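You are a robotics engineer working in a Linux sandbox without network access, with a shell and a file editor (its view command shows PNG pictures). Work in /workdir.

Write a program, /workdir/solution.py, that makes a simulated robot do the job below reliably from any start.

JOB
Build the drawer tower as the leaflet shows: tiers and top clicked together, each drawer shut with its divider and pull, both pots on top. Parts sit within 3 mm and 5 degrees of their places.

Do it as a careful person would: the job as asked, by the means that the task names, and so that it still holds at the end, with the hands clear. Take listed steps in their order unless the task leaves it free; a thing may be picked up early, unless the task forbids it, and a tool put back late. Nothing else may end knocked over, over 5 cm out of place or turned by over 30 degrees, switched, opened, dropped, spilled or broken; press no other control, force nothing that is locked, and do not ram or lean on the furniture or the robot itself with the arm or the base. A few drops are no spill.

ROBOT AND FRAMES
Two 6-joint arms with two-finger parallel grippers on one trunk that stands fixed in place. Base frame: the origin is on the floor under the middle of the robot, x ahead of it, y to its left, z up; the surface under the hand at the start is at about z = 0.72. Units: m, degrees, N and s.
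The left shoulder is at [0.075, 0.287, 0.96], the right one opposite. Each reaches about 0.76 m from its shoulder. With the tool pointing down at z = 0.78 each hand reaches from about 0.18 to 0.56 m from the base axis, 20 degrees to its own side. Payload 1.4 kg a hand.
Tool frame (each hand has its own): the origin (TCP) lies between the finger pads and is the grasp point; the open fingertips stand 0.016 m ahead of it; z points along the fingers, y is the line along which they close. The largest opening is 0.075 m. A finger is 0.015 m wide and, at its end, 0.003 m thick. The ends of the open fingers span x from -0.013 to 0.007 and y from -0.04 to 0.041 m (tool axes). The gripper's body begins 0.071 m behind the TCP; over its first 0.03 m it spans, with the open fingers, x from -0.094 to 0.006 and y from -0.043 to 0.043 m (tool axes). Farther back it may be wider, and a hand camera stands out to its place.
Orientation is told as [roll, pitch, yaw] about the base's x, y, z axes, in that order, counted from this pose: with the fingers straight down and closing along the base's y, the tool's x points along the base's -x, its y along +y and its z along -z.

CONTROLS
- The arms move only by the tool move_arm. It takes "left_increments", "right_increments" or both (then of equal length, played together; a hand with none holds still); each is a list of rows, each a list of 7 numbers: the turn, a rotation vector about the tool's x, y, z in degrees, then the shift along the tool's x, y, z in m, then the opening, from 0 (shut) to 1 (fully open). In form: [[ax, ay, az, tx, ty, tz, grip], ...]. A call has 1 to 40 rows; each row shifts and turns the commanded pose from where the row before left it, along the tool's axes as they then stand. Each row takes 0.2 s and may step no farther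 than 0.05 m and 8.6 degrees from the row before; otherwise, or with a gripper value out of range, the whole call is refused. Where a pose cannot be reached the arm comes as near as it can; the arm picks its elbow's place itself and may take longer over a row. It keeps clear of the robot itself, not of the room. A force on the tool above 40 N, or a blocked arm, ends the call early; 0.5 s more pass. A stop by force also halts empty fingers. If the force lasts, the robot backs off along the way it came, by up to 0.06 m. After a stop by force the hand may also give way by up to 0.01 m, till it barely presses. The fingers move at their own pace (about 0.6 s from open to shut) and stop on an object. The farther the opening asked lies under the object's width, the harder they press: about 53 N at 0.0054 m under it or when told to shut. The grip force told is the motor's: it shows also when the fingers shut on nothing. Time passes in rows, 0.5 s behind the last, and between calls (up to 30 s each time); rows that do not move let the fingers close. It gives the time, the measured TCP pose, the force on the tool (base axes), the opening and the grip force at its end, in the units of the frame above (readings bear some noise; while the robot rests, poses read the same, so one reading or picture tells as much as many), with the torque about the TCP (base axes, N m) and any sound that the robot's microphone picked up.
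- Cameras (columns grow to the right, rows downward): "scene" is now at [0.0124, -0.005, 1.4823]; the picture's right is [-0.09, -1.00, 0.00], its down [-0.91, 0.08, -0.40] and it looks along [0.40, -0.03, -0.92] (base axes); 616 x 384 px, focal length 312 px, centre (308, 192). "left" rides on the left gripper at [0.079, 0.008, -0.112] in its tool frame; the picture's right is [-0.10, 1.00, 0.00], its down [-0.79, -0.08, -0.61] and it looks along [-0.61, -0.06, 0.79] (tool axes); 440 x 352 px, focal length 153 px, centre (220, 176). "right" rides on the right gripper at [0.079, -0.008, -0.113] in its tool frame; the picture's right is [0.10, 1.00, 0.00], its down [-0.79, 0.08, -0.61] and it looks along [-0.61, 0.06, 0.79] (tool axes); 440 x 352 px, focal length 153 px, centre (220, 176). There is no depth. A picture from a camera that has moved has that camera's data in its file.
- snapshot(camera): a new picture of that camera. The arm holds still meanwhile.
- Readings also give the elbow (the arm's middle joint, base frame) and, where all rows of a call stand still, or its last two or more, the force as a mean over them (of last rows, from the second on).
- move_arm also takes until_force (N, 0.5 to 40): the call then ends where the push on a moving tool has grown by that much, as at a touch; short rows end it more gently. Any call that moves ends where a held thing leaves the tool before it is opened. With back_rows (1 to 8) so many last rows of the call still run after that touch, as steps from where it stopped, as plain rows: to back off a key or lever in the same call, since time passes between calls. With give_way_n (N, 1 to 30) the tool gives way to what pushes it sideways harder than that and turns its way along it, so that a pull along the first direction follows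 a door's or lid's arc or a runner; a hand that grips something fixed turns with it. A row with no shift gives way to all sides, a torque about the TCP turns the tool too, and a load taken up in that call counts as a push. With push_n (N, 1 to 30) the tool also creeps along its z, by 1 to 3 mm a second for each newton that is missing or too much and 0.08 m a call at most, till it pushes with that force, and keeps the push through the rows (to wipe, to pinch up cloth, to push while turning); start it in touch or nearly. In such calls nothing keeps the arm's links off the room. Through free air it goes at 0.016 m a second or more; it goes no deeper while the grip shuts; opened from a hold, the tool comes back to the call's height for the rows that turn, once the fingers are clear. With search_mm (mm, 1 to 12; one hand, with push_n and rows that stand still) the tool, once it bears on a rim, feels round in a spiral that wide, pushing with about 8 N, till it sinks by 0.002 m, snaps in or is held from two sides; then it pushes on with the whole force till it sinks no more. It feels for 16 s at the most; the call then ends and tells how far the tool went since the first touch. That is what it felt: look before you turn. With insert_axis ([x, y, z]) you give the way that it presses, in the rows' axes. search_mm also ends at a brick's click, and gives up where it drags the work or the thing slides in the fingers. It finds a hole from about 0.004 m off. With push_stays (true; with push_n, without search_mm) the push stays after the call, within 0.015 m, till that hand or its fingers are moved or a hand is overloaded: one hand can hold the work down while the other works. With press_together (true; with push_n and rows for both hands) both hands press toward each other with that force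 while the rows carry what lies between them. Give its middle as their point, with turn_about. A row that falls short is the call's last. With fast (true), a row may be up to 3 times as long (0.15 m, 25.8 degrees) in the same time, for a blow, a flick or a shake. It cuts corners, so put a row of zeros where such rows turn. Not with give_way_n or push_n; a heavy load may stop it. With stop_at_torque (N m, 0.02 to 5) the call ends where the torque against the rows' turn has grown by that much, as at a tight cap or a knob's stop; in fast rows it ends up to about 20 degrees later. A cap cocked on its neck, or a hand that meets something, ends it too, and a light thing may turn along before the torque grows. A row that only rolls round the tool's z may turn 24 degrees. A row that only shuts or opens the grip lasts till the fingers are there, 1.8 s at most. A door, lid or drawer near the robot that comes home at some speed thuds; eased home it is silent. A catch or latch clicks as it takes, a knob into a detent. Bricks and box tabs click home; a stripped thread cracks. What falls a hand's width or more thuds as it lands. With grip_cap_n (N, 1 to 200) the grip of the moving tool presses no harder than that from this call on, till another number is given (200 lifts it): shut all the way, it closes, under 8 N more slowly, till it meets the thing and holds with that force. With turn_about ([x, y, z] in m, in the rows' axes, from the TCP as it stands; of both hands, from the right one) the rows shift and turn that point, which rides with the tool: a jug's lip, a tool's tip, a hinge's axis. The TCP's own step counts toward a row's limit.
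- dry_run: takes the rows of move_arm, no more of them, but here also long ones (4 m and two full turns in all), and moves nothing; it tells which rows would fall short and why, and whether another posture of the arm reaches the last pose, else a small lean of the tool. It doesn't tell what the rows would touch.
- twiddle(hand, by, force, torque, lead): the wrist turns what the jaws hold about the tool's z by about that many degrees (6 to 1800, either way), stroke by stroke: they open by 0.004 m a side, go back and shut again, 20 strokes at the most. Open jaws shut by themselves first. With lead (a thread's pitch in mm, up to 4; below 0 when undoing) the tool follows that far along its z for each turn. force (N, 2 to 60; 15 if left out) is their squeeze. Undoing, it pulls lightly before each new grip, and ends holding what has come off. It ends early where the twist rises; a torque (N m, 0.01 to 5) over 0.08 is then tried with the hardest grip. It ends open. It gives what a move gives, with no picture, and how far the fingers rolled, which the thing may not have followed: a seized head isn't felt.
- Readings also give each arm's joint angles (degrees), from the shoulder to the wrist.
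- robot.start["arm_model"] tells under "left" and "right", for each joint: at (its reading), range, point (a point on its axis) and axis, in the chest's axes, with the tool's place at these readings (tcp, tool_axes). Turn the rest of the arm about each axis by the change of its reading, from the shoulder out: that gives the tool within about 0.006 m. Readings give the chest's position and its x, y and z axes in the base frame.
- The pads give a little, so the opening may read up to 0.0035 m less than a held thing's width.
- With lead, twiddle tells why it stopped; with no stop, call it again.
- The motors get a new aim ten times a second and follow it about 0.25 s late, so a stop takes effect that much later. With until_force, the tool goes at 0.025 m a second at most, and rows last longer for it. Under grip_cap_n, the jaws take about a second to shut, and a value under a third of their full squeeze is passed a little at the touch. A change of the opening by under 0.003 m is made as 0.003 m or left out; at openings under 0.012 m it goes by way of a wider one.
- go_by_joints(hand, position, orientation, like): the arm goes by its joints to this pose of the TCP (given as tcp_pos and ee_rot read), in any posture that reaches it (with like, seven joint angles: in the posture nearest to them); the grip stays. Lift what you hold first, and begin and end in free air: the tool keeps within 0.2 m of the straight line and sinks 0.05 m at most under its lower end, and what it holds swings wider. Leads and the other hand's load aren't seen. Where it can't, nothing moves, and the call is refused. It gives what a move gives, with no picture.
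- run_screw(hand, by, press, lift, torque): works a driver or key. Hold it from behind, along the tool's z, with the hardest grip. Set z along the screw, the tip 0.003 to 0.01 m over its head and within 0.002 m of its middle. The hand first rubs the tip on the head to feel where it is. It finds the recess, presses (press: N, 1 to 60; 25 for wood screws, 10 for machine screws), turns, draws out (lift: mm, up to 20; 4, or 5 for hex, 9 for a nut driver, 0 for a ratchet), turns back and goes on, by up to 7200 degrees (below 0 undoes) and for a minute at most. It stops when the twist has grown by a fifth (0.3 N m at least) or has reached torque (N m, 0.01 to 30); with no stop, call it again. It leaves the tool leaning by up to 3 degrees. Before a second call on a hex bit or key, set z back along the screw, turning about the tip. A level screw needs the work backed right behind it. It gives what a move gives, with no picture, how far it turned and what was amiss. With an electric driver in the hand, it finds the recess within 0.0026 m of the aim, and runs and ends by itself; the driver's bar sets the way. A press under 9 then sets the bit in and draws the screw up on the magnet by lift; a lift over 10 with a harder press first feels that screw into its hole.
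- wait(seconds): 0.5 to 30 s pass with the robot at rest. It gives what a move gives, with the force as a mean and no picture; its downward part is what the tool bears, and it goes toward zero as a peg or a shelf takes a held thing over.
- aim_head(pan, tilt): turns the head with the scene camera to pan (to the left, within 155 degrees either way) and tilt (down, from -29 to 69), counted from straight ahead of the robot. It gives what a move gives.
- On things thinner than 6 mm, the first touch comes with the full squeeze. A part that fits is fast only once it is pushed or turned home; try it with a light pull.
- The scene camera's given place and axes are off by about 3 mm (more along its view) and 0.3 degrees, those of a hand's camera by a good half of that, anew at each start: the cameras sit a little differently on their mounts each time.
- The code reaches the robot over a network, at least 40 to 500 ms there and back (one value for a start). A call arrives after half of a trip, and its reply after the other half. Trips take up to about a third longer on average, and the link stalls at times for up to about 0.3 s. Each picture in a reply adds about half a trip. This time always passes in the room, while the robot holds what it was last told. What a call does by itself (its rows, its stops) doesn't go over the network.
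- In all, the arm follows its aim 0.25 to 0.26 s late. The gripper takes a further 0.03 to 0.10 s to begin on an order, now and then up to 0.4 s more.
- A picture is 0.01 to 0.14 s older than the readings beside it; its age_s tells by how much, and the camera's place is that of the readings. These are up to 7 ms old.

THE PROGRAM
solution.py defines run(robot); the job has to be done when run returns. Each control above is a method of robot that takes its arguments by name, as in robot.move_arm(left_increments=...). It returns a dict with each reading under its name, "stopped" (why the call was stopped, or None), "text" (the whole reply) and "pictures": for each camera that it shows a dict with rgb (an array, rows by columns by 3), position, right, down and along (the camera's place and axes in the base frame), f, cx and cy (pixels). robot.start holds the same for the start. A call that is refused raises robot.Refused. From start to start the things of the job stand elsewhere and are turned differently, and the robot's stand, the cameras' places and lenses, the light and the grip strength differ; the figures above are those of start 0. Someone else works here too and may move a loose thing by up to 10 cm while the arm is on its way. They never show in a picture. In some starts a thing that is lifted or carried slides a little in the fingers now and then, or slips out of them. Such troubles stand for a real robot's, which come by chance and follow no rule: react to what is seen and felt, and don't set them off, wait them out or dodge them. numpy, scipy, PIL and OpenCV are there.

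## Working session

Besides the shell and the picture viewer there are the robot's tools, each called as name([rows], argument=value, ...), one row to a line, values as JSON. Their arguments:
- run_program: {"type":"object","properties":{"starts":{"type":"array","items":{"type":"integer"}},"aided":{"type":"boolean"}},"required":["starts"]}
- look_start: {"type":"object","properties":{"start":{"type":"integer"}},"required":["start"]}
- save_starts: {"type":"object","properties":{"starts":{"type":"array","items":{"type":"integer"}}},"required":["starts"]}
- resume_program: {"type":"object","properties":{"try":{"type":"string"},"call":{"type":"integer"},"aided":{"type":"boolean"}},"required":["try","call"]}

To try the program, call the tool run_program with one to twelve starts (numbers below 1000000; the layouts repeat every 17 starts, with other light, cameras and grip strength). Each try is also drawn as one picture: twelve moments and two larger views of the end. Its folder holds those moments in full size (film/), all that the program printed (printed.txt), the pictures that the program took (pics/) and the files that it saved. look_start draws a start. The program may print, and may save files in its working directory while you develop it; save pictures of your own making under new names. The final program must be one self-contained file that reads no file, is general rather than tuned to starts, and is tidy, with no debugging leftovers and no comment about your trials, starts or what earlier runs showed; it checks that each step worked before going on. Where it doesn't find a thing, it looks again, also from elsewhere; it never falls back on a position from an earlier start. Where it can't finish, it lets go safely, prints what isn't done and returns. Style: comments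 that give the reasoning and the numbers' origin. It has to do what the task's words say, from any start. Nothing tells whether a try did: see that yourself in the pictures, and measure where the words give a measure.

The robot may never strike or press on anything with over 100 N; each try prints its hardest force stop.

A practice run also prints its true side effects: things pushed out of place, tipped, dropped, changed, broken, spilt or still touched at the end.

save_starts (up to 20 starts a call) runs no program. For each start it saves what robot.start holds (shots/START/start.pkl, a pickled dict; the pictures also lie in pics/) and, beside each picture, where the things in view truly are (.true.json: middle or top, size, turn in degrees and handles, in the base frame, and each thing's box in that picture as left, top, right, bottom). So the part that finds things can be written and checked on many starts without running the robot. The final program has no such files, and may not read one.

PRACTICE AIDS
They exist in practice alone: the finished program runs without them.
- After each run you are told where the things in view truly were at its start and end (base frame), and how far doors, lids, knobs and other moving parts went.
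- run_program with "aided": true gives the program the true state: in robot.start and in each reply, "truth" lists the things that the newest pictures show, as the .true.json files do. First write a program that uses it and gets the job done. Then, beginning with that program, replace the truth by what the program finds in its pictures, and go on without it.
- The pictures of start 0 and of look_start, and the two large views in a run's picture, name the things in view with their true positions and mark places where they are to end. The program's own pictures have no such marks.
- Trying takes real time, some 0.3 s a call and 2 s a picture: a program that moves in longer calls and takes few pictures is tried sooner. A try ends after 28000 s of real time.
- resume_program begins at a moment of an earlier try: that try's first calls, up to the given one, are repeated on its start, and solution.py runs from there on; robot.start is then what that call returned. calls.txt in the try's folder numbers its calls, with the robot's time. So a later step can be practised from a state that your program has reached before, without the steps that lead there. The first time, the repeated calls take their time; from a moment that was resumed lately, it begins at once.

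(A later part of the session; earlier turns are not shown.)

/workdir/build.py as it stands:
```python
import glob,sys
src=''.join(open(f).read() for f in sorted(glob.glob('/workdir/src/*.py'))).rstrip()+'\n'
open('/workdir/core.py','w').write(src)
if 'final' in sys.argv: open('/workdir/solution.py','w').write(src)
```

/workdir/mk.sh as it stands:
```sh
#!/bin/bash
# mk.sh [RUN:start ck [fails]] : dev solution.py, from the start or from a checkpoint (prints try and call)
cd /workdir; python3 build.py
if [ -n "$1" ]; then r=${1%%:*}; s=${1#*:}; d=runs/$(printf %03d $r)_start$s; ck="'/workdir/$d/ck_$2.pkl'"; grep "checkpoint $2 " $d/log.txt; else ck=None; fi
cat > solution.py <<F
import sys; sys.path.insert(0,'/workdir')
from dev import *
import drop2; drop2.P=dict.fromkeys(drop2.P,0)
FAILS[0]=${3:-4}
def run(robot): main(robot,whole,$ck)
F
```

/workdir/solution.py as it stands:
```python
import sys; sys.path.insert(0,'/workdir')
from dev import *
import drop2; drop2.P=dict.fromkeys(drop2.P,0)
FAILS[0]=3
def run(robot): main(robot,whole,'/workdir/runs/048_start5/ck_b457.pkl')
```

```bash
cd /workdir && cat src/80_job.py
```

```text
# ---------------------------------------------------------------------------------------------
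# The job.
# ---------------------------------------------------------------------------------------------

class Joint:
    """How a part goes into its seat on another part.

    The fits have about half a millimetre of play, less than the arm's scatter. So the part goes in
    tilted, its lowest corner (the pivot) well inside the opening; it is dragged until that corner
    meets the wall, and set straight on the way down. The soft arm makes a drag of 4 mm about 1 N.
    A step is the pivot's x, y, z from its seated place (mm) and the pitch and roll (degrees).
    A part that is less than its catch (mm) over the seat can only go down into it."""

    def __init__(self, seat, pivot, entry, rest, play, catch=3.5, nod=0):
        self.seat, self.pivot, self.play, self.catch = pose(np.array(seat) * MM), np.array(pivot) * MM, play, catch * MM
        self.entry, self.rest, self.rise = entry, rest, (entry[0][2] + 10) * MM
        self.at_rest = self.seat @ turned_about(self.pivot * Y, nod * DEG * X)

    def poses(self, steps, side, sweep=1):
        """A side of -1 mirrors the steps; with a wider sweep they begin farther inside the opening."""
        return [self.seat @ pose(np.array([side * (x * sweep if x < 0 else x), y, z]) * MM)
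                @ turned_about(self.pivot * (side, 1, 1), np.radians([pitch, side * roll, 0]))
                for x, y, z, pitch, roll in steps]

    def stages(self, carrier, side):
        """What a grasp has to allow: the way down from above, and the lowest pose with the full tilt."""
        return [*rising(self.rise), carrier.pose @ self.poses(self.entry, side)[1] @ inverse(carrier.pose @ self.seat)]


# The walls' top is 37 mm over the seat. Going in with its back first, the drawer turns the tier
# into line like the blades of scissors. The last step shuts it.
DRAWER_JOINT = Joint((0, -1.5, 6.7), (42.4, 59.4, 0),
                     [(-3, -5, 46, -4, 7), (-3, -5, 33, -4, 7), (3.5, -5, 33, -4, 7), (4, -5, 29, -4, 2), (2.5, -4.5, 23, -2, 0)],
                     [(1, -4, 12, 0, 0), (0, -3, 1, 0, 0), (0, 4, 0, 0, 0)], spread((0.3, 1.5, 0.1), (0.1, 0.1, 0.3)), catch=20)
# The inner flange rides on the wall's top, 19.5 mm over the seat, till the outer one, hanging lower,
# is stopped by the wall; then one groove drops over the wall, and is dragged to the notch's side.
PULL_JOINT = Joint((0, -64.9, 15.5), (13, 7, 0),
                   [(-1.5, -3.2, 24, 12, 13), (-1.5, -3.2, 17, 12, 13), (-1, 3.5, 17, 12, 13), (5, 1.5, 16.5, 7, 12),
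                    (4, 0.7, 13, 2, 3), (2, 0, 10, 0, 0)],
                   [(0, 2, 3, 0, 0), (0, 2.5, -1.5, 0, 0)], spread((0.3, 0.4, 0.2), (1.5, 0.5, 1)), catch=14.5, nod=3)
# The rails are flared at the top, 31 mm over the seat; only the length is tight.
DIVIDER_JOINT = Joint((0, 12, 4), (39, 0, 0),
                      [(-2.8, 0, 37, 0, 7), (-2.8, 0, 26.5, 0, 7), (4.5, 0, 26.5, 0, 7), (3.5, 0.5, 22, 0, 2), (1.5, 1.5, 17, 0, 0)],
                      [(0, 2.5, 3, 0, 0), (0, 2.5, -1.5, 0, 0)], spread((0.3, 0.4, 0.2), (1.5, 0.2, 0.5)), catch=19)
# The pegs, 6 mm high, find their holes from 1.5 mm off; a spiral under a growing load does the rest.
TIER_JOINT = Joint((0, 0, 44), (0, 0, 0),
                   [(0, 0, 10, 0, 0), (0, 0, 3.5, 0, 0)]
                   + [(r * np.cos(r * 5), r * np.sin(r * 5), 4.5 - r, 0, 0) for r in np.arange(1.5, 4.2, 0.2)] + [(0, 0, -1.5, 0, 0)],
                   [], spread((0.2, 0.2, 0.7), 0.2))
POT_JOINT = Joint((20, -28, 9), (20, 20, 0),
                  [(-2.5, -2.5, 12, -9, 9), (-2.5, -2.5, 1.5, -9, 9), (3.5, 3.5, 1.5, -9, 9), (3.5, 3.5, 0, -2, 2), (0, 0, -2, 0, 0)],
                  [], spread((0.4, 0.4, 0.3), (0.1, 0.1, 1)))
CUP_JOINT = Joint((-20, 28, 9), (22, 0, 0),
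                  [(-3, 0, 12, 0, 9), (-3, 0, 1.5, 0, 9), (4, 0, 1.5, 0, 9), (4, 0, 0, 0, 2), (0, 0, -2, 0, 0)],
                  [], spread((0.4, 0.4, 0.3), 0.1))

SITE = Solid([box(-52 - 12, 52 + 12, -62 - 30, 62 + 8, 0, 155)])  # the tower, with room for fingers
ELBOW_ROOM = Solid([np.vstack([circle(130, 0, 12), circle(130, 50, 12)])])  # all that a leaning gripper sweeps
CLICK_FORCES = (4, 14, 20, 25, 31)  # N; push fits take up to 24 N, and the joints' friction eats some
DRAWER_SLIDE = spread((0, 2, 0), 0)
SHUTTING_OVERSHOOTS = (4 * MM, 6 * MM, 9 * MM)  # the arm gives that much under 1 to 2 N, too little to shift the tower
SWEEPS = (1, 1, 2, 2, 1)
PATIENCE = 8  # setbacks in a row


def alike(thing, T):
    """The poses that a part's symmetry makes the same as T."""
    return [T @ upright(0, 0, 0, angle) for angle in np.arange(0, 2 * np.pi - 0.01, max(thing.shape.period, np.pi / 4))]


class Job(Handling):
    def __init__(self, robot):
        super().__init__(robot)
        self.site, self.mishaps = None, (Setback, robot.Refused)

    def choose_site(self):
        """Where both hands reach with the fingers straight down and little is in the way. The front
        faces the right arm, which has the pulls and dividers on its side."""
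        options = []
        for x, y in itertools.product(np.arange(0.30, 0.56, 0.01), np.arange(-0.1, 0.05, 0.01)):
            T = upright(x, y, BOARD_TOP, -45 * DEG)
            overhang = max(0, self.bench.off_board(carry(T, TIER.outline)).max())
            options.append((np.hypot(x - 0.34, y + 0.02) + 0.025 * len(self.blockers(T)) + 10 * overhang, T))
        self.site = min(options, key=first_of)[1]

    def blockers(self, site):
        return [thing for thing in self.bench.loose() if thing is not self.bench.tiers[0]
                and SITE.distance(carry(inverse(site) @ thing.pose, thing.shape.outline)).min() < 0]

    def cut_off(self):
        """The parts that no hand could take beside the finished tower."""
        fixed, ways = self.bench.fixed, self.planner.ways_to_take
        return [thing for thing in self.bench.loose() if thing is not self.bench.tiers[0]
                and distances(thing.pose, self.site) < 0.3 and not ways(thing, [*fixed, (SITE, self.site, None)])[0]]

    def fetch(self, thing, goals, waiting=()):
        """Ends with the part in a hand, in a grasp that suits one of the goals; on the way it may be
        put down and taken anew. Without goals, any place will do that leaves room for the waiting parts."""
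        for arm in self.bench.arms:
            if arm.held not in (None, thing):
                self.clear_away(arm.held)
        reserved = [(ELBOW_ROOM, other.pose, None) for other in waiting]
        for _ in range(7):
            move = self.take(thing, lambda: self.planner.plan(thing, goals, (SITE, self.site, None), reserved))
            if move is None:
                neighbour = self.planner.in_the_way(thing, waiting) or next(iter(self.blockers(self.site)), None)
                if len(waiting) > 1 or neighbour in (None, thing, *waiting):
                    break
                self.clear_away(neighbour, [*waiting, thing])
            elif not goals or any(move.goal is goal for goal, _ in goals):
                return move
            else:
                self.put_down(move.arm, move.goal)
        raise Setback(f'there is no way to grasp the {thing.name}')

    def clear_away(self, thing, waiting=()):
        move = self.fetch(thing, [], waiting)
        self.put_down(move.arm, move.goal)

    def rescue(self, thing):
        """Stands a fallen part up. A divider would only just stand, so it stays in a hand instead."""
        move = self.fetch(thing, [])
        if move.grasp.feel and (meeting := self.planner.meeting(move.arm)):
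            self.hand_over(move.arm, meeting)
        elif move.grasp.feel or thing.shape is not DIVIDER:
            self.put_down(move.arm, move.goal)

    def set_base(self, base):
        for pull in self.bench.pulls:
            if pull.found and not pull.examined:
                self.inspect(pull)
        for in_the_way in (lambda: self.blockers(self.site), self.cut_off):
            for thing in in_the_way():
                self.clear_away(thing)
        move = self.fetch(base, [(self.site, PLAIN_LIFT)])
        self.put_down(move.arm, move.goal)
        base.built = True

    def offset(self, thing, carrier, seat):
        """Where a part is, counted from a seat and in its axes."""
        return motion_to(inverse(carrier.pose @ seat) @ thing.pose, np.eye(4))

    def watch_tower(self, arm):
        tower = self.bench.tower()
        return any(thing in tower for thing in self.watch(arm, tower))

    def shake(self, touched, share):
        """Touching the tower may shift it, or a drawer in it."""
        self.bench.tiers[0].loosen(share * standing(2, 1.5))
        if touched.shape is DRAWER:
            touched.loosen(share * DRAWER_SLIDE)

    def height_over(self, thing, T):
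        """How far the highest corner of a part's underside is over that underside at pose T."""
        return carry(inverse(T) @ thing.pose, thing.shape.outline * (1, 1, 0))[:, 2].max()

    def insert(self, arm, carrier, joint, side, sweep):
        """One try at bringing the held part home. Tells whether its seat has caught it."""
        thing = arm.held

        def tools(steps):
            return [carrier.pose @ T @ inverse(thing.local) for T in joint.poses(steps, side, sweep)]

        self.slide(arm, tools(joint.entry)[0])
        self.watch_tower(arm)
        self.settle(arm, tools(joint.entry)[0], 1.5 * MM)
        self.slide(arm, *tools(joint.entry)[1:], pace=0.004, free=False)
        if joint.rest and self.height_over(thing, carrier.pose @ joint.poses(joint.entry, side)[-1]) < 4.5 * MM:
            self.slide(arm, *tools(joint.rest), pace=0.006, free=False)
        self.shake(carrier, 1)
        self.watch_tower(arm)
        # Each wrong place at that depth is 5 mm off or more. Between the side walls there is none.
        beside = np.abs(self.offset(thing, carrier, joint.seat)) - joint.play
        return self.height_over(thing, carrier.pose @ joint.seat) < joint.catch and beside[bool(joint.rest):2].max() < 3.5 * MM

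    def build_in(self, thing, carrier, joint):
        seat = carrier.pose @ joint.seat
        move = self.fetch(thing, [(T, joint.stages(carrier, side)) for T in alike(thing, seat) for side in (1, -1)])
        arm = move.arm
        thing.turn_nearest_to(thing.pose @ inverse(move.goal) @ seat)
        # A big part hides the tower when it is right over it, so the first look is from one side.
        tool = lifted(seat, joint.rise + 0.01) @ inverse(thing.local)
        aside = [pose(share * (seat - tool)[:3, 3] * (1, 1, 0)) @ tool for share in (1.2, 0.6, 0)]
        self.travel_to(arm, aside[int(np.argmax(np.isfinite(posture_cost(arm, np.array(aside)))))])
        if not self.watch_tower(arm):
            raise Setback('the tower is not in its place')
        grasp, snaps = self.planner.grasps_of(thing)[:1], arm.snaps
        sides = [side for side in (1, -1) if (arm, 0) in self.planner.holds(thing, seat, grasp, joint.stages(carrier, side))]
        for side, sweep in zip(itertools.cycle(sides or (1, -1)), SWEEPS):
            over = lifted(carrier.pose @ joint.seat, joint.rise) @ inverse(thing.local)
            self.slide(arm, lifted(arm.hand.pose, max(0, (over - arm.hand.pose)[2, 3])), over)
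            if self.insert(arm, carrier, joint, side, sweep):
                return self.let_go(arm, carrier, joint, arm.snaps > snaps)
        if thing.shape is not DIVIDER:  # it may lie otherwise in the fingers than it seems to, so take it anew
            self.back_off(arm)
            self.clear_away(thing)
        raise Setback(f'the {thing.name} would not go in')

    def let_go(self, arm, carrier, joint, snapped):
        """A part that the fingers held askew sticks on the way down. Let go, it rights itself and drops;
        a light push with the shut fingers makes sure of that."""
        thing = arm.held
        clear, stuck = above(thing, arm.hand.pose, 0.025), self.height_over(thing, carrier.pose @ joint.seat) > 3.5 * MM
        self.release(arm)
        thing.put(carrier.pose @ joint.at_rest, joint.play, carrier)
        thing.home = joint is TIER_JOINT and snapped
        self.withdraw(arm, clear)
        if stuck:
            arm.grip(0.0)
            self.slide(arm, above(thing, clear, -0.004), pace=0.008, free=False)
            self.withdraw(arm, above(thing, clear, 0.025))
            arm.grip(arm.grasp.opening)
        self.shake(carrier, 0.5)
        if not self.seen_seated(arm, thing):
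            raise Setback(f'the {thing.name} is not in its seat')
        thing.built = True

    def seen_seated(self, arm, thing):
        things = [*self.bench.tower(), thing]
        return thing in self.look(arm, things) or any(
            thing in self.look(arm, things) for arm in self.views_of(carry(thing.pose, thing.shape.middle), 2))

    def click(self, thing):
        """Presses with shut fingers on a tier's floor, amid its four pegs, ever harder till it snaps."""
        floor = (1 - thing.shape.hit(Z, -Z[None])[0][0]) / MM
        pokes = [grasp for along, y in itertools.product((X, Y, unit(X + Y), unit(X - Y)), (4, 2))
                 for grasp in pinches(thing.shape, (0, y, floor), along, 0, -4, gaps=(0,), cost=(4 - y) / 4)]
        ways = self.planner.holds(thing, thing.pose, pokes, rising(0.05))
        if not ways:
            raise Setback(f'no hand can press on the {thing.name}')
        arm, index = min(ways, key=lambda way: ways[way] + (way[0] in self.parked))
        self.travel_to(arm, above(thing, thing.pose @ pokes[index].pose, 0.02), 0.0)
        if thing not in self.look(arm, self.bench.tower()):
            raise Setback('the tower is not in its place')
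        tool, snaps = lifted(thing.pose @ pokes[index].pose, -4 * MM), arm.snaps
        self.slide(arm, lifted(tool, 0.008))
        self.settle(arm, lifted(tool, 0.008), 1.5 * MM)
        angles = arm.hand.solve([tool], arm.hand.angles)[0][0]
        for force in CLICK_FORCES:
            if arm.snaps == snaps:
                self.press(arm, angles, force)
        self.shake(thing, 1)
        thing.home, thing.tries = arm.snaps > snaps, thing.tries + 1
        self.back_off(arm)
        if not thing.home:
            raise Setback(f'the {thing.name} did not click')

    def stands_out(self, drawer):
        return -self.offset(drawer, drawer.carrier, DRAWER_JOINT.seat)[1]

    def pushes(self, pull, way):
        """The cheapest arm and tool pose, told in the tier's frame, with the shut fingertips on the
        knob of a shut drawer, that is also free so far before it."""
        tier = pull.carrier.carrier.pose
        knob = tier @ DRAWER_JOINT.seat @ PULL_JOINT.seat @ pose((0, PULL.low[1], 0.009))
        skin, tips = gripper_skin(0), np.array([(x, y, TIP) for x in (-8.5 * MM, 7 * MM) for y in (-3 * MM, 3 * MM)])
        before, ends, nearness = pose(-way * knob[:3, 1]), [], []
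        for side, lean, roll in itertools.product(np.radians([0, 35, -35, 60, -60]), np.radians([25, 40, 55]), np.arange(12) * 30 * DEG):
            R = turn(side * Z) @ turn(lean * X) @ turn(roll * Z) @ FINGERS_DOWN
            tool = knob @ pose(-max(tips @ R.T, key=lambda tip: tip[1]), R)
            if clearance(carry(before @ tool, skin), self.bench.obstacles()) > 5 * MM \
                    and clearance(carry(tool, skin), self.bench.obstacles([pull, pull.carrier])) > 5 * MM:
                ends.append(tool)
                nearness.append(2 - clearance(carry(tool, BODY_SKIN), self.bench.obstacles(), 0.04) / 0.02)
        stages = np.array(ends), before @ ends, before @ ends @ pose(-0.04 * Z)
        options = [(cost + nearness[i] + (arm in self.parked), i, arm) for arm in self.bench.arms if ends
                   for i, cost in enumerate(np.max([posture_cost(arm, tools) for tools in stages], 0))]
        cost, i, arm = min(options, key=first_of, default=(np.inf, 0, None))
        if not np.isfinite(cost):
            raise Setback('no hand can reach a pull')
        return arm, inverse(tier) @ ends[i]

    def shut(self, pull):
        """Looks at a drawer from in front, and pushes it home by its knob till it is seen to be shut."""
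        bench, drawer = self.bench, pull.carrier
        way = max(self.stands_out(drawer), 0) + 0.012
        arm, touch = self.pushes(pull, way)

        def tool(beyond):
            return drawer.carrier.pose @ pose(beyond * Y) @ touch

        self.travel_to(arm, tool(-way) @ pose(-0.04 * Z), 0.0)
        for beyond in (*SHUTTING_OVERSHOOTS, None):
            for other in bench.drawers:
                other.loosen(DRAWER_SLIDE)
            seen = self.look(arm, [*bench.tower(), *bench.drawers, *bench.pulls])
            if not any(thing in seen for thing in bench.tower()):
                raise Setback('the tower is not in its place')
            measured = (pull in seen or drawer in seen) and np.linalg.norm(drawer.doubt(drawer.carrier)[:3]) < 0.8 * MM
            drawer.home = measured and self.stands_out(drawer) < 0.8 * MM
            if drawer.home:
                return
            if beyond is None:
                drawer.tries += 1
                raise Setback('a drawer would not shut')
            self.slide(arm, tool(-way))
            self.settle(arm, tool(-way), 1.5 * MM)
            self.slide(arm, tool(beyond), pace=0.003, free=False)
            self.slide(arm, tool(-way), tool(-way) @ pose(-0.04 * Z))
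            self.shake(drawer, 1)

    def next_step(self):
        """The first step of the leaflet that is not done yet, as (parts that would do, carrier, joint)."""
        bench = self.bench

        def built_on(carrier, things):
            return next((thing for thing in things if thing.built and thing.carrier is carrier), None)

        steps = []
        for tier, upper in zip(bench.tiers, [*bench.tiers[1:], bench.tray]):
            drawer = built_on(tier, bench.drawers)
            steps += [(bench.drawers, tier, DRAWER_JOINT), (bench.pulls, drawer, PULL_JOINT),
                      (bench.dividers, drawer, DIVIDER_JOINT), ([upper], tier, TIER_JOINT)]
        steps += [([bench.pot], bench.tray, POT_JOINT), ([bench.cup], bench.tray, CUP_JOINT)]
        return next((step for step in steps if not built_on(step[1], step[0])), None)

    def nearest(self, things):
        """A part that is in a hand, else the one next to the tower."""
        spare = [thing for thing in things if thing.found and not thing.built]
        if not spare:
            raise Setback(f'no {things[0].name} is to be found')
        return min(spare, key=lambda thing: distances(thing.pose, self.site) - isinstance(thing.carrier, Hand))

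    def find_tower(self):
        """Makes sure of the tower's place; it may have been pushed or moved by up to 10 cm."""
        bench, tower = self.bench, self.bench.tower()
        close_views = map(bench.close_view, self.views_of(tower[0].pose[:3, 3], 2, 0.32))
        for view in itertools.chain([bench.overview()], close_views):
            before = bench.belief.snapshot()
            for doubt in (standing(2, 2), standing(35, 12)):
                bench.tiers[0].loosen(doubt)
                if tower[0] in bench.align(view, tower):
                    self.site = bench.tiers[0].pose
                    return
                bench.belief.restore(before)

    def review(self, thing, joint):
        """A part was let go in its seat but not seen there. If it turns out to sit amiss, it is taken anew."""
        thing.loosen(spread(3, 4))
        views = self.views_of(carry(thing.pose, thing.shape.middle), 3)
        if not sum(thing in self.look(arm, [*self.bench.tower(), thing]) for arm in views):
            thing.forget(upset=True)
        else:
            thing.built = (np.abs(self.offset(thing, thing.carrier, joint.seat)) < spread(2, 5) + 2 * joint.play).all()

    def recover(self):
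        """After a setback: hands clear, and a fresh look at the tower."""
        for arm in self.bench.arms:
            if arm not in self.parked:
                self.back_off(arm)
        self.park_both()
        if self.bench.tower():
            self.find_tower()
        things, carrier, joint = self.next_step() or ([], None, None)
        for thing in things:
            if thing.carrier is carrier and not thing.built:
                self.review(thing, joint)

    def advance(self):
        """Does the next thing that is to be done. Tells whether there was one."""
        bench, step = self.bench, self.next_step()
        unclicked = [thing for thing in (*bench.tiers[1:], bench.tray) if thing.built and not thing.home and thing.tries < 2]
        unshut = [pull for pull in bench.pulls if pull.built and not pull.carrier.home and pull.carrier.tries < 3]
        if self.site is None:
            self.take_stock()
            self.choose_site()
        elif unclicked:
            self.click(unclicked[0])
        elif step:
            self.check_stock()
            fallen = [thing for thing in bench.loose() if thing.fallen and (thing.shape is not DIVIDER or thing in step[0])]
            if fallen:
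                self.rescue(fallen[0])
            elif bench.tiers[0].built:
                self.build_in(self.nearest(step[0]), *step[1:])
            else:
                self.set_base(self.nearest(bench.tiers[:1]))
        elif unshut:
            self.shut(max(unshut, key=lambda pull: pull.pose[2, 3]))
        else:
            return False
        return True

    def work(self):
        """Goes on, step by step, till all is done or one step has failed too often."""
        setbacks = 0
        while setbacks < PATIENCE:
            try:
                if setbacks:
                    self.recover()
                if not self.advance():
                    return
                setbacks = 0
            except self.mishaps as setback:
                print('Setback:', setback)
                setbacks += 1
            for arm in self.bench.arms:
                arm.shunned = arm.shunned + [arm.bound_for] * (arm not in self.parked) if setbacks else []

    def leave(self):
        """Puts down what is still held, and takes the hands away from the work."""
        for arm in self.bench.arms:
            with contextlib.suppress(*self.mishaps):
                if arm not in self.parked:
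                    self.back_off(arm)
            for _ in range(3):
                with contextlib.suppress(*self.mishaps):
                    if arm.held:
                        self.clear_away(arm.held)
                    self.park(arm)

    def left_undone(self):
        bench = self.bench
        return ([f'the {thing.name} is not built in' for thing in bench.things if not thing.built]
                + [f'the {thing.name} was not heard to click' for thing in (*bench.tiers[1:], bench.tray) if thing.built and not thing.home]
                + ['a drawer was not seen shut' for drawer in bench.drawers if drawer.built and not drawer.home])


def run(robot):
    job = Job(robot)
    job.work()
    job.leave()
    undone = job.left_undone()
    print('Not done: ' + '; '.join(undone) + '.' if undone else 'The drawer tower is built.')
```

```bash
cd /workdir; cat t24.py; cat drop2.py
```

```text
# the job on paper: t24.py layouts [seed]
from t4 import *
import core
from multiprocessing import Pool
class Paper(Job):
    def __init__(s,b): s.bench=b; s.planner=Planner(b); s.site=None; s.log=[]; s.parked=set()
    def inspect(s,t): t.examined=True
    def take(s,t,choose):
        m=choose()
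        if m:
            s.now=t; s.log.append('%s:%s%s'%(t.name.split()[-1][:3] if t.shape is not TIER else t.name[:3],m.arm.side[0].upper(),'~%d,%d'%tuple((m.skew/DEG).round()) if m.skew.any() else ''))
            if t.shape is PULL and m.goal[2,3]>.73 and abs(k:=skid(m.arm,m.goal@m.grasp.pose)@m.goal[:3,0])>.3: s.log[-1]+='(%.1f)'%k
        return m
    def put_down(s,arm,goal): s.now.put(goal,standing(1,1)); s.log[-1]+='v'
def shuffle(b,rng):
    for t in b.things:
        if t.shape is DIVIDER: continue
        for k in range(30):
            T=upright(*(t.pose[:2,3]+rng.normal(0,.015,2)),BOARD_TOP,rng.uniform(0,7))
            if clearance(carry(T,t.shape.outline)+1e-2*Z,b.obstacles([t]))>.009 and min(s.distance(carry(inverse(P),carry(T,t.shape.outline))).min() for s,P,_ in b.obstacles([t]))>.012 and b.off_board(T[:3,3])<-.015 and T[0,3]>.186: t.put(T,standing(1,1)); break
def one(a):
    s,seed=a; b=true_bench(s); t0=time.time()
    if seed: shuffle(b,np.random.default_rng(seed*100+s))
    b.fixed+=[(HOLDER,d.pose,'wood') for d in b.dividers]
    j=Paper(b); j.choose_site()
    try:
        j.set_base(b.tiers[0]); j.log.append('|')
        while (step:=j.next_step()):
            things,c,joint=step; t=j.nearest(things); seat=c.pose@joint.seat
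            j.fetch(t,[(T,joint.stages(c,side)) for T in alike(t,seat) for side in (1,-1)]); t.put(seat,joint.play,c); t.built=True
        for p in b.pulls: j.pushes(p,.02)
        ok='ok'
    except Setback as e: ok='FAIL %s'%e; pickle.dump(j.bench.things[0].pose,open('/dev/null','wb'))
    return '%d/%d %s %.0fs %s'%(s,seed,ok,time.time()-t0,' '.join(l for l in j.log if l[-1] not in 'RL' or ok!='ok' and l is j.log[-1]))
if __name__=='__main__':
    for r in Pool(2).imap(one,[(s,k) for k in eval(sys.argv[2]) for s in eval(sys.argv[1])]): print(r,flush=True)
"""dev: the whole job, letting go of parts in mid-carry"""
from dev import *
import drop
from drop import DROP
P={DIVIDER:.7,PULL:.2,POT:.8,CUP:.8,TIER:.25,DRAWER:.25,TRAY:.3}; DONE=set(); SEED=[0]
def _f(r,j,t,goals,waiting=()):
    if goals and id(t) not in DONE and j.bench.tiers[0].built:
        DONE.add(id(t)); DROP['now']=drop.RNG.random()<P[t.shape]
hook(Job,'fetch',_f)
hook(Job,'insert',None,lambda *a:DROP.update(now=False))
def _loc(r,b,t,s,spot):
    tr=[x for x in b.robot.truth or [] if KIND.get(x['name']) is t.shape]; c=carry(t.pose,t.shape.middle) if t.found else spot
    x=min(tr,key=lambda x:np.linalg.norm(c-x['centre']),default=None)
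    print(' LOCATE n=%d'%b.robot.n,nm(t),'views',len(s),'found',t.found,'fallen',t.fallen,'tilt %d'%(tilt_of(t.pose)/DEG),*(['true tilt %d z %d err'%(x['tilt'],(x['centre'][2]-BOARD_TOP)/MM),((c-x['centre'])/MM).round()] if x else []))
hook(Bench,'locate',_loc)
hook(Job,'hand_over',lambda r,j,g,m:print(' HANDED n=%d'%j.bench.robot.n),lambda j,g,m:print(' hand_over n=%d'%j.bench.robot.n,m.goal[:3,3]))
hook(Job,'rescue',lambda r,j,t:print(' RESCUED',nm(t)),lambda j,t:save(j,'r%d'%j.bench.robot.n))
def dropping(j):
    drop.RNG=np.random.default_rng(SEED[0]+int(abs(j.bench.robot.start['right_tcp_pos'][0]*1e4+j.bench.head.pose[0,3]*1e5))); whole(j)
OUT=[]
def _dump(b,t,sightings,spot):
    nmz={id(v):k for k,v in vars(core).items() if isinstance(v,Solid)}
    tr=[x for x in b.robot.truth or [] if KIND.get(x['name']) is t.shape and all(np.linalg.norm(carry(o.pose,o.shape.middle)-x['centre'])>.012 for o in b.things if o.found and o.shape is t.shape)]
    if not tr: return
    OUT.append(dict(name=t.name,shape=nmz[id(t.shape)],colour=t.colour,truth=tr[0],spot=spot,n=b.robot.n,board=b.board,solids=[(nmz[id(s)],T,c) for s,T,c in b.obstacles([t])],
      views=[dict(rgb=v.rgb.astype(np.uint8),f=v.f,centre=v.centre,pose=P,light=v.light,hands=[(('F',1 if s is FINGERS[1] else -1) if s in FINGERS.values() else nmz[id(s)],T) for s,T in v.hands]) for v,P in sightings]))
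    pickle.dump(OUT,open('drops.pkl','wb'))
hook(Bench,'locate',None,_dump)
```

View /workdir/runs/051_start5/film.png

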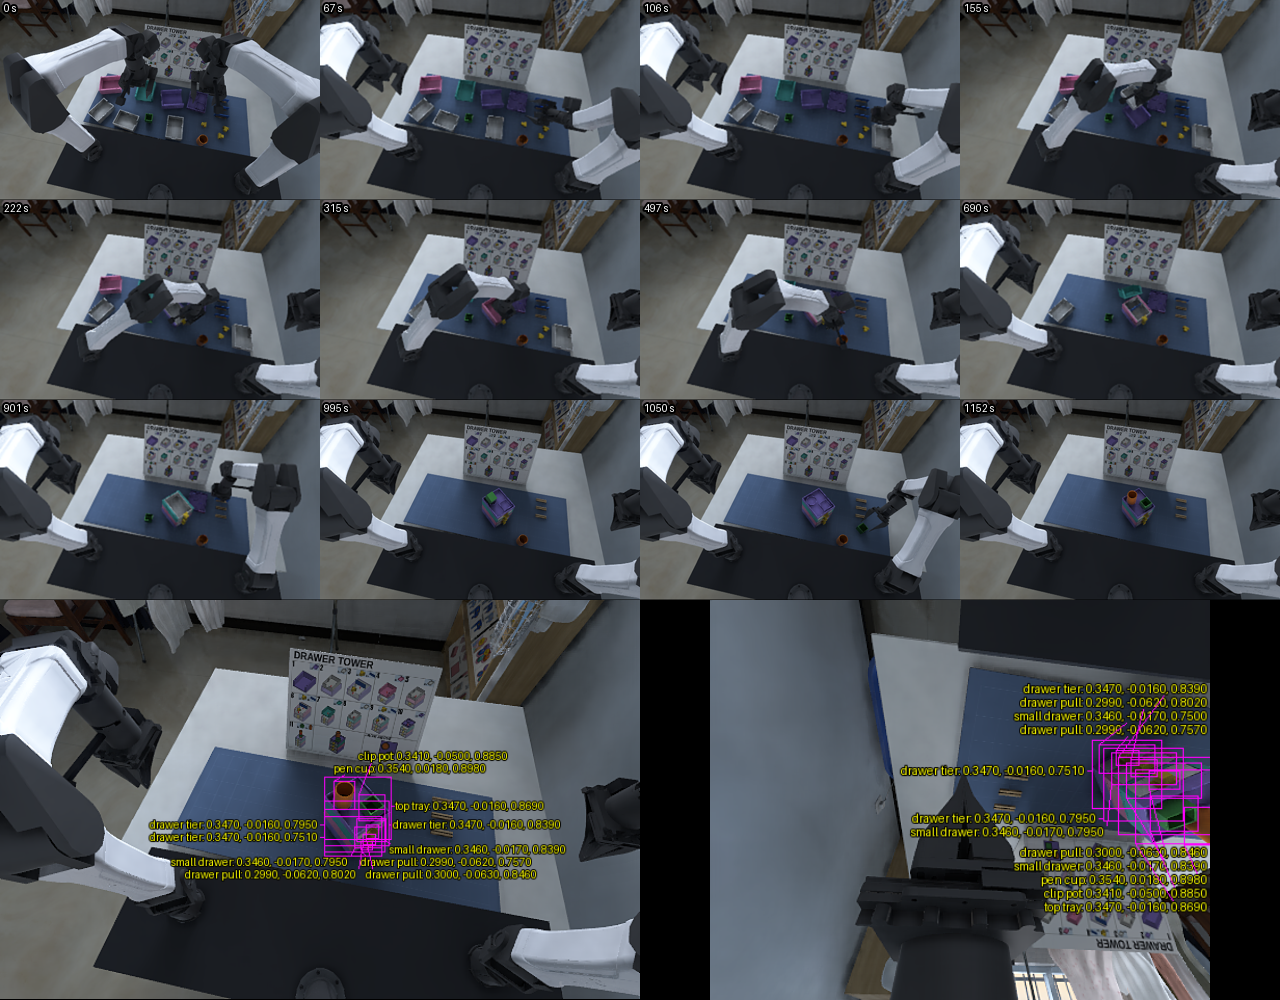

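```bash
cd /workdir && nproc && (timeout 570 python3 t24.py 'range(17)' '[0]' 2>&1 | cut -c1-170 | tail -20); ./mk.sh "" "" 8
```

```text
2
0/0 ok 56s dra:Rv pot:Lv pur:Lv | pul:Rv dra:Lv
1/0 ok 56s dra:Rv pot:Rv pur:Lv | pul:R~0,-14v dra:Lv
2/0 ok 47s dra:Rv pur:Lv | dra:Lv tra:R~14,0
3/0 ok 53s dra:Rv pot:Lv pur:Rv | dra:Lv
4/0 ok 50s dra:Rv pul:Lv pur:Lv |
5/0 ok 50s dra:Rv pur:Lv | dra:Rv
6/0 ok 47s dra:Rv pur:Rv | pot:L~0,14
7/0 ok 57s dra:Rv pur:Lv | dra:Lv dra:Lv pul:R~0,14v
8/0 ok 46s dra:Rv pot:Rv pur:Rv |
9/0 ok 46s dra:Rv pur:Lv | dra:Lv
10/0 ok 50s dra:Rv pot:Lv pur:Lv |
11/0 ok 50s dra:Rv pur:Lv | dra:Lv
12/0 ok 52s dra:Rv pul:Rv pur:Lv | dra:Lv
13/0 ok 48s dra:Rv pot:Rv pur:Rv | dra:Lv
14/0 ok 49s dra:Rv pul:Lv pur:Lv |
15/0 ok 37s dra:Rv pot:Rv pur:Rv | div:R~14,0 tra:Rv
16/0 ok 55s dra:Rv cup:Rv tra:Rv pul:Rv pur:Lv | dra:Lv pul:Rv dra:Lv
```

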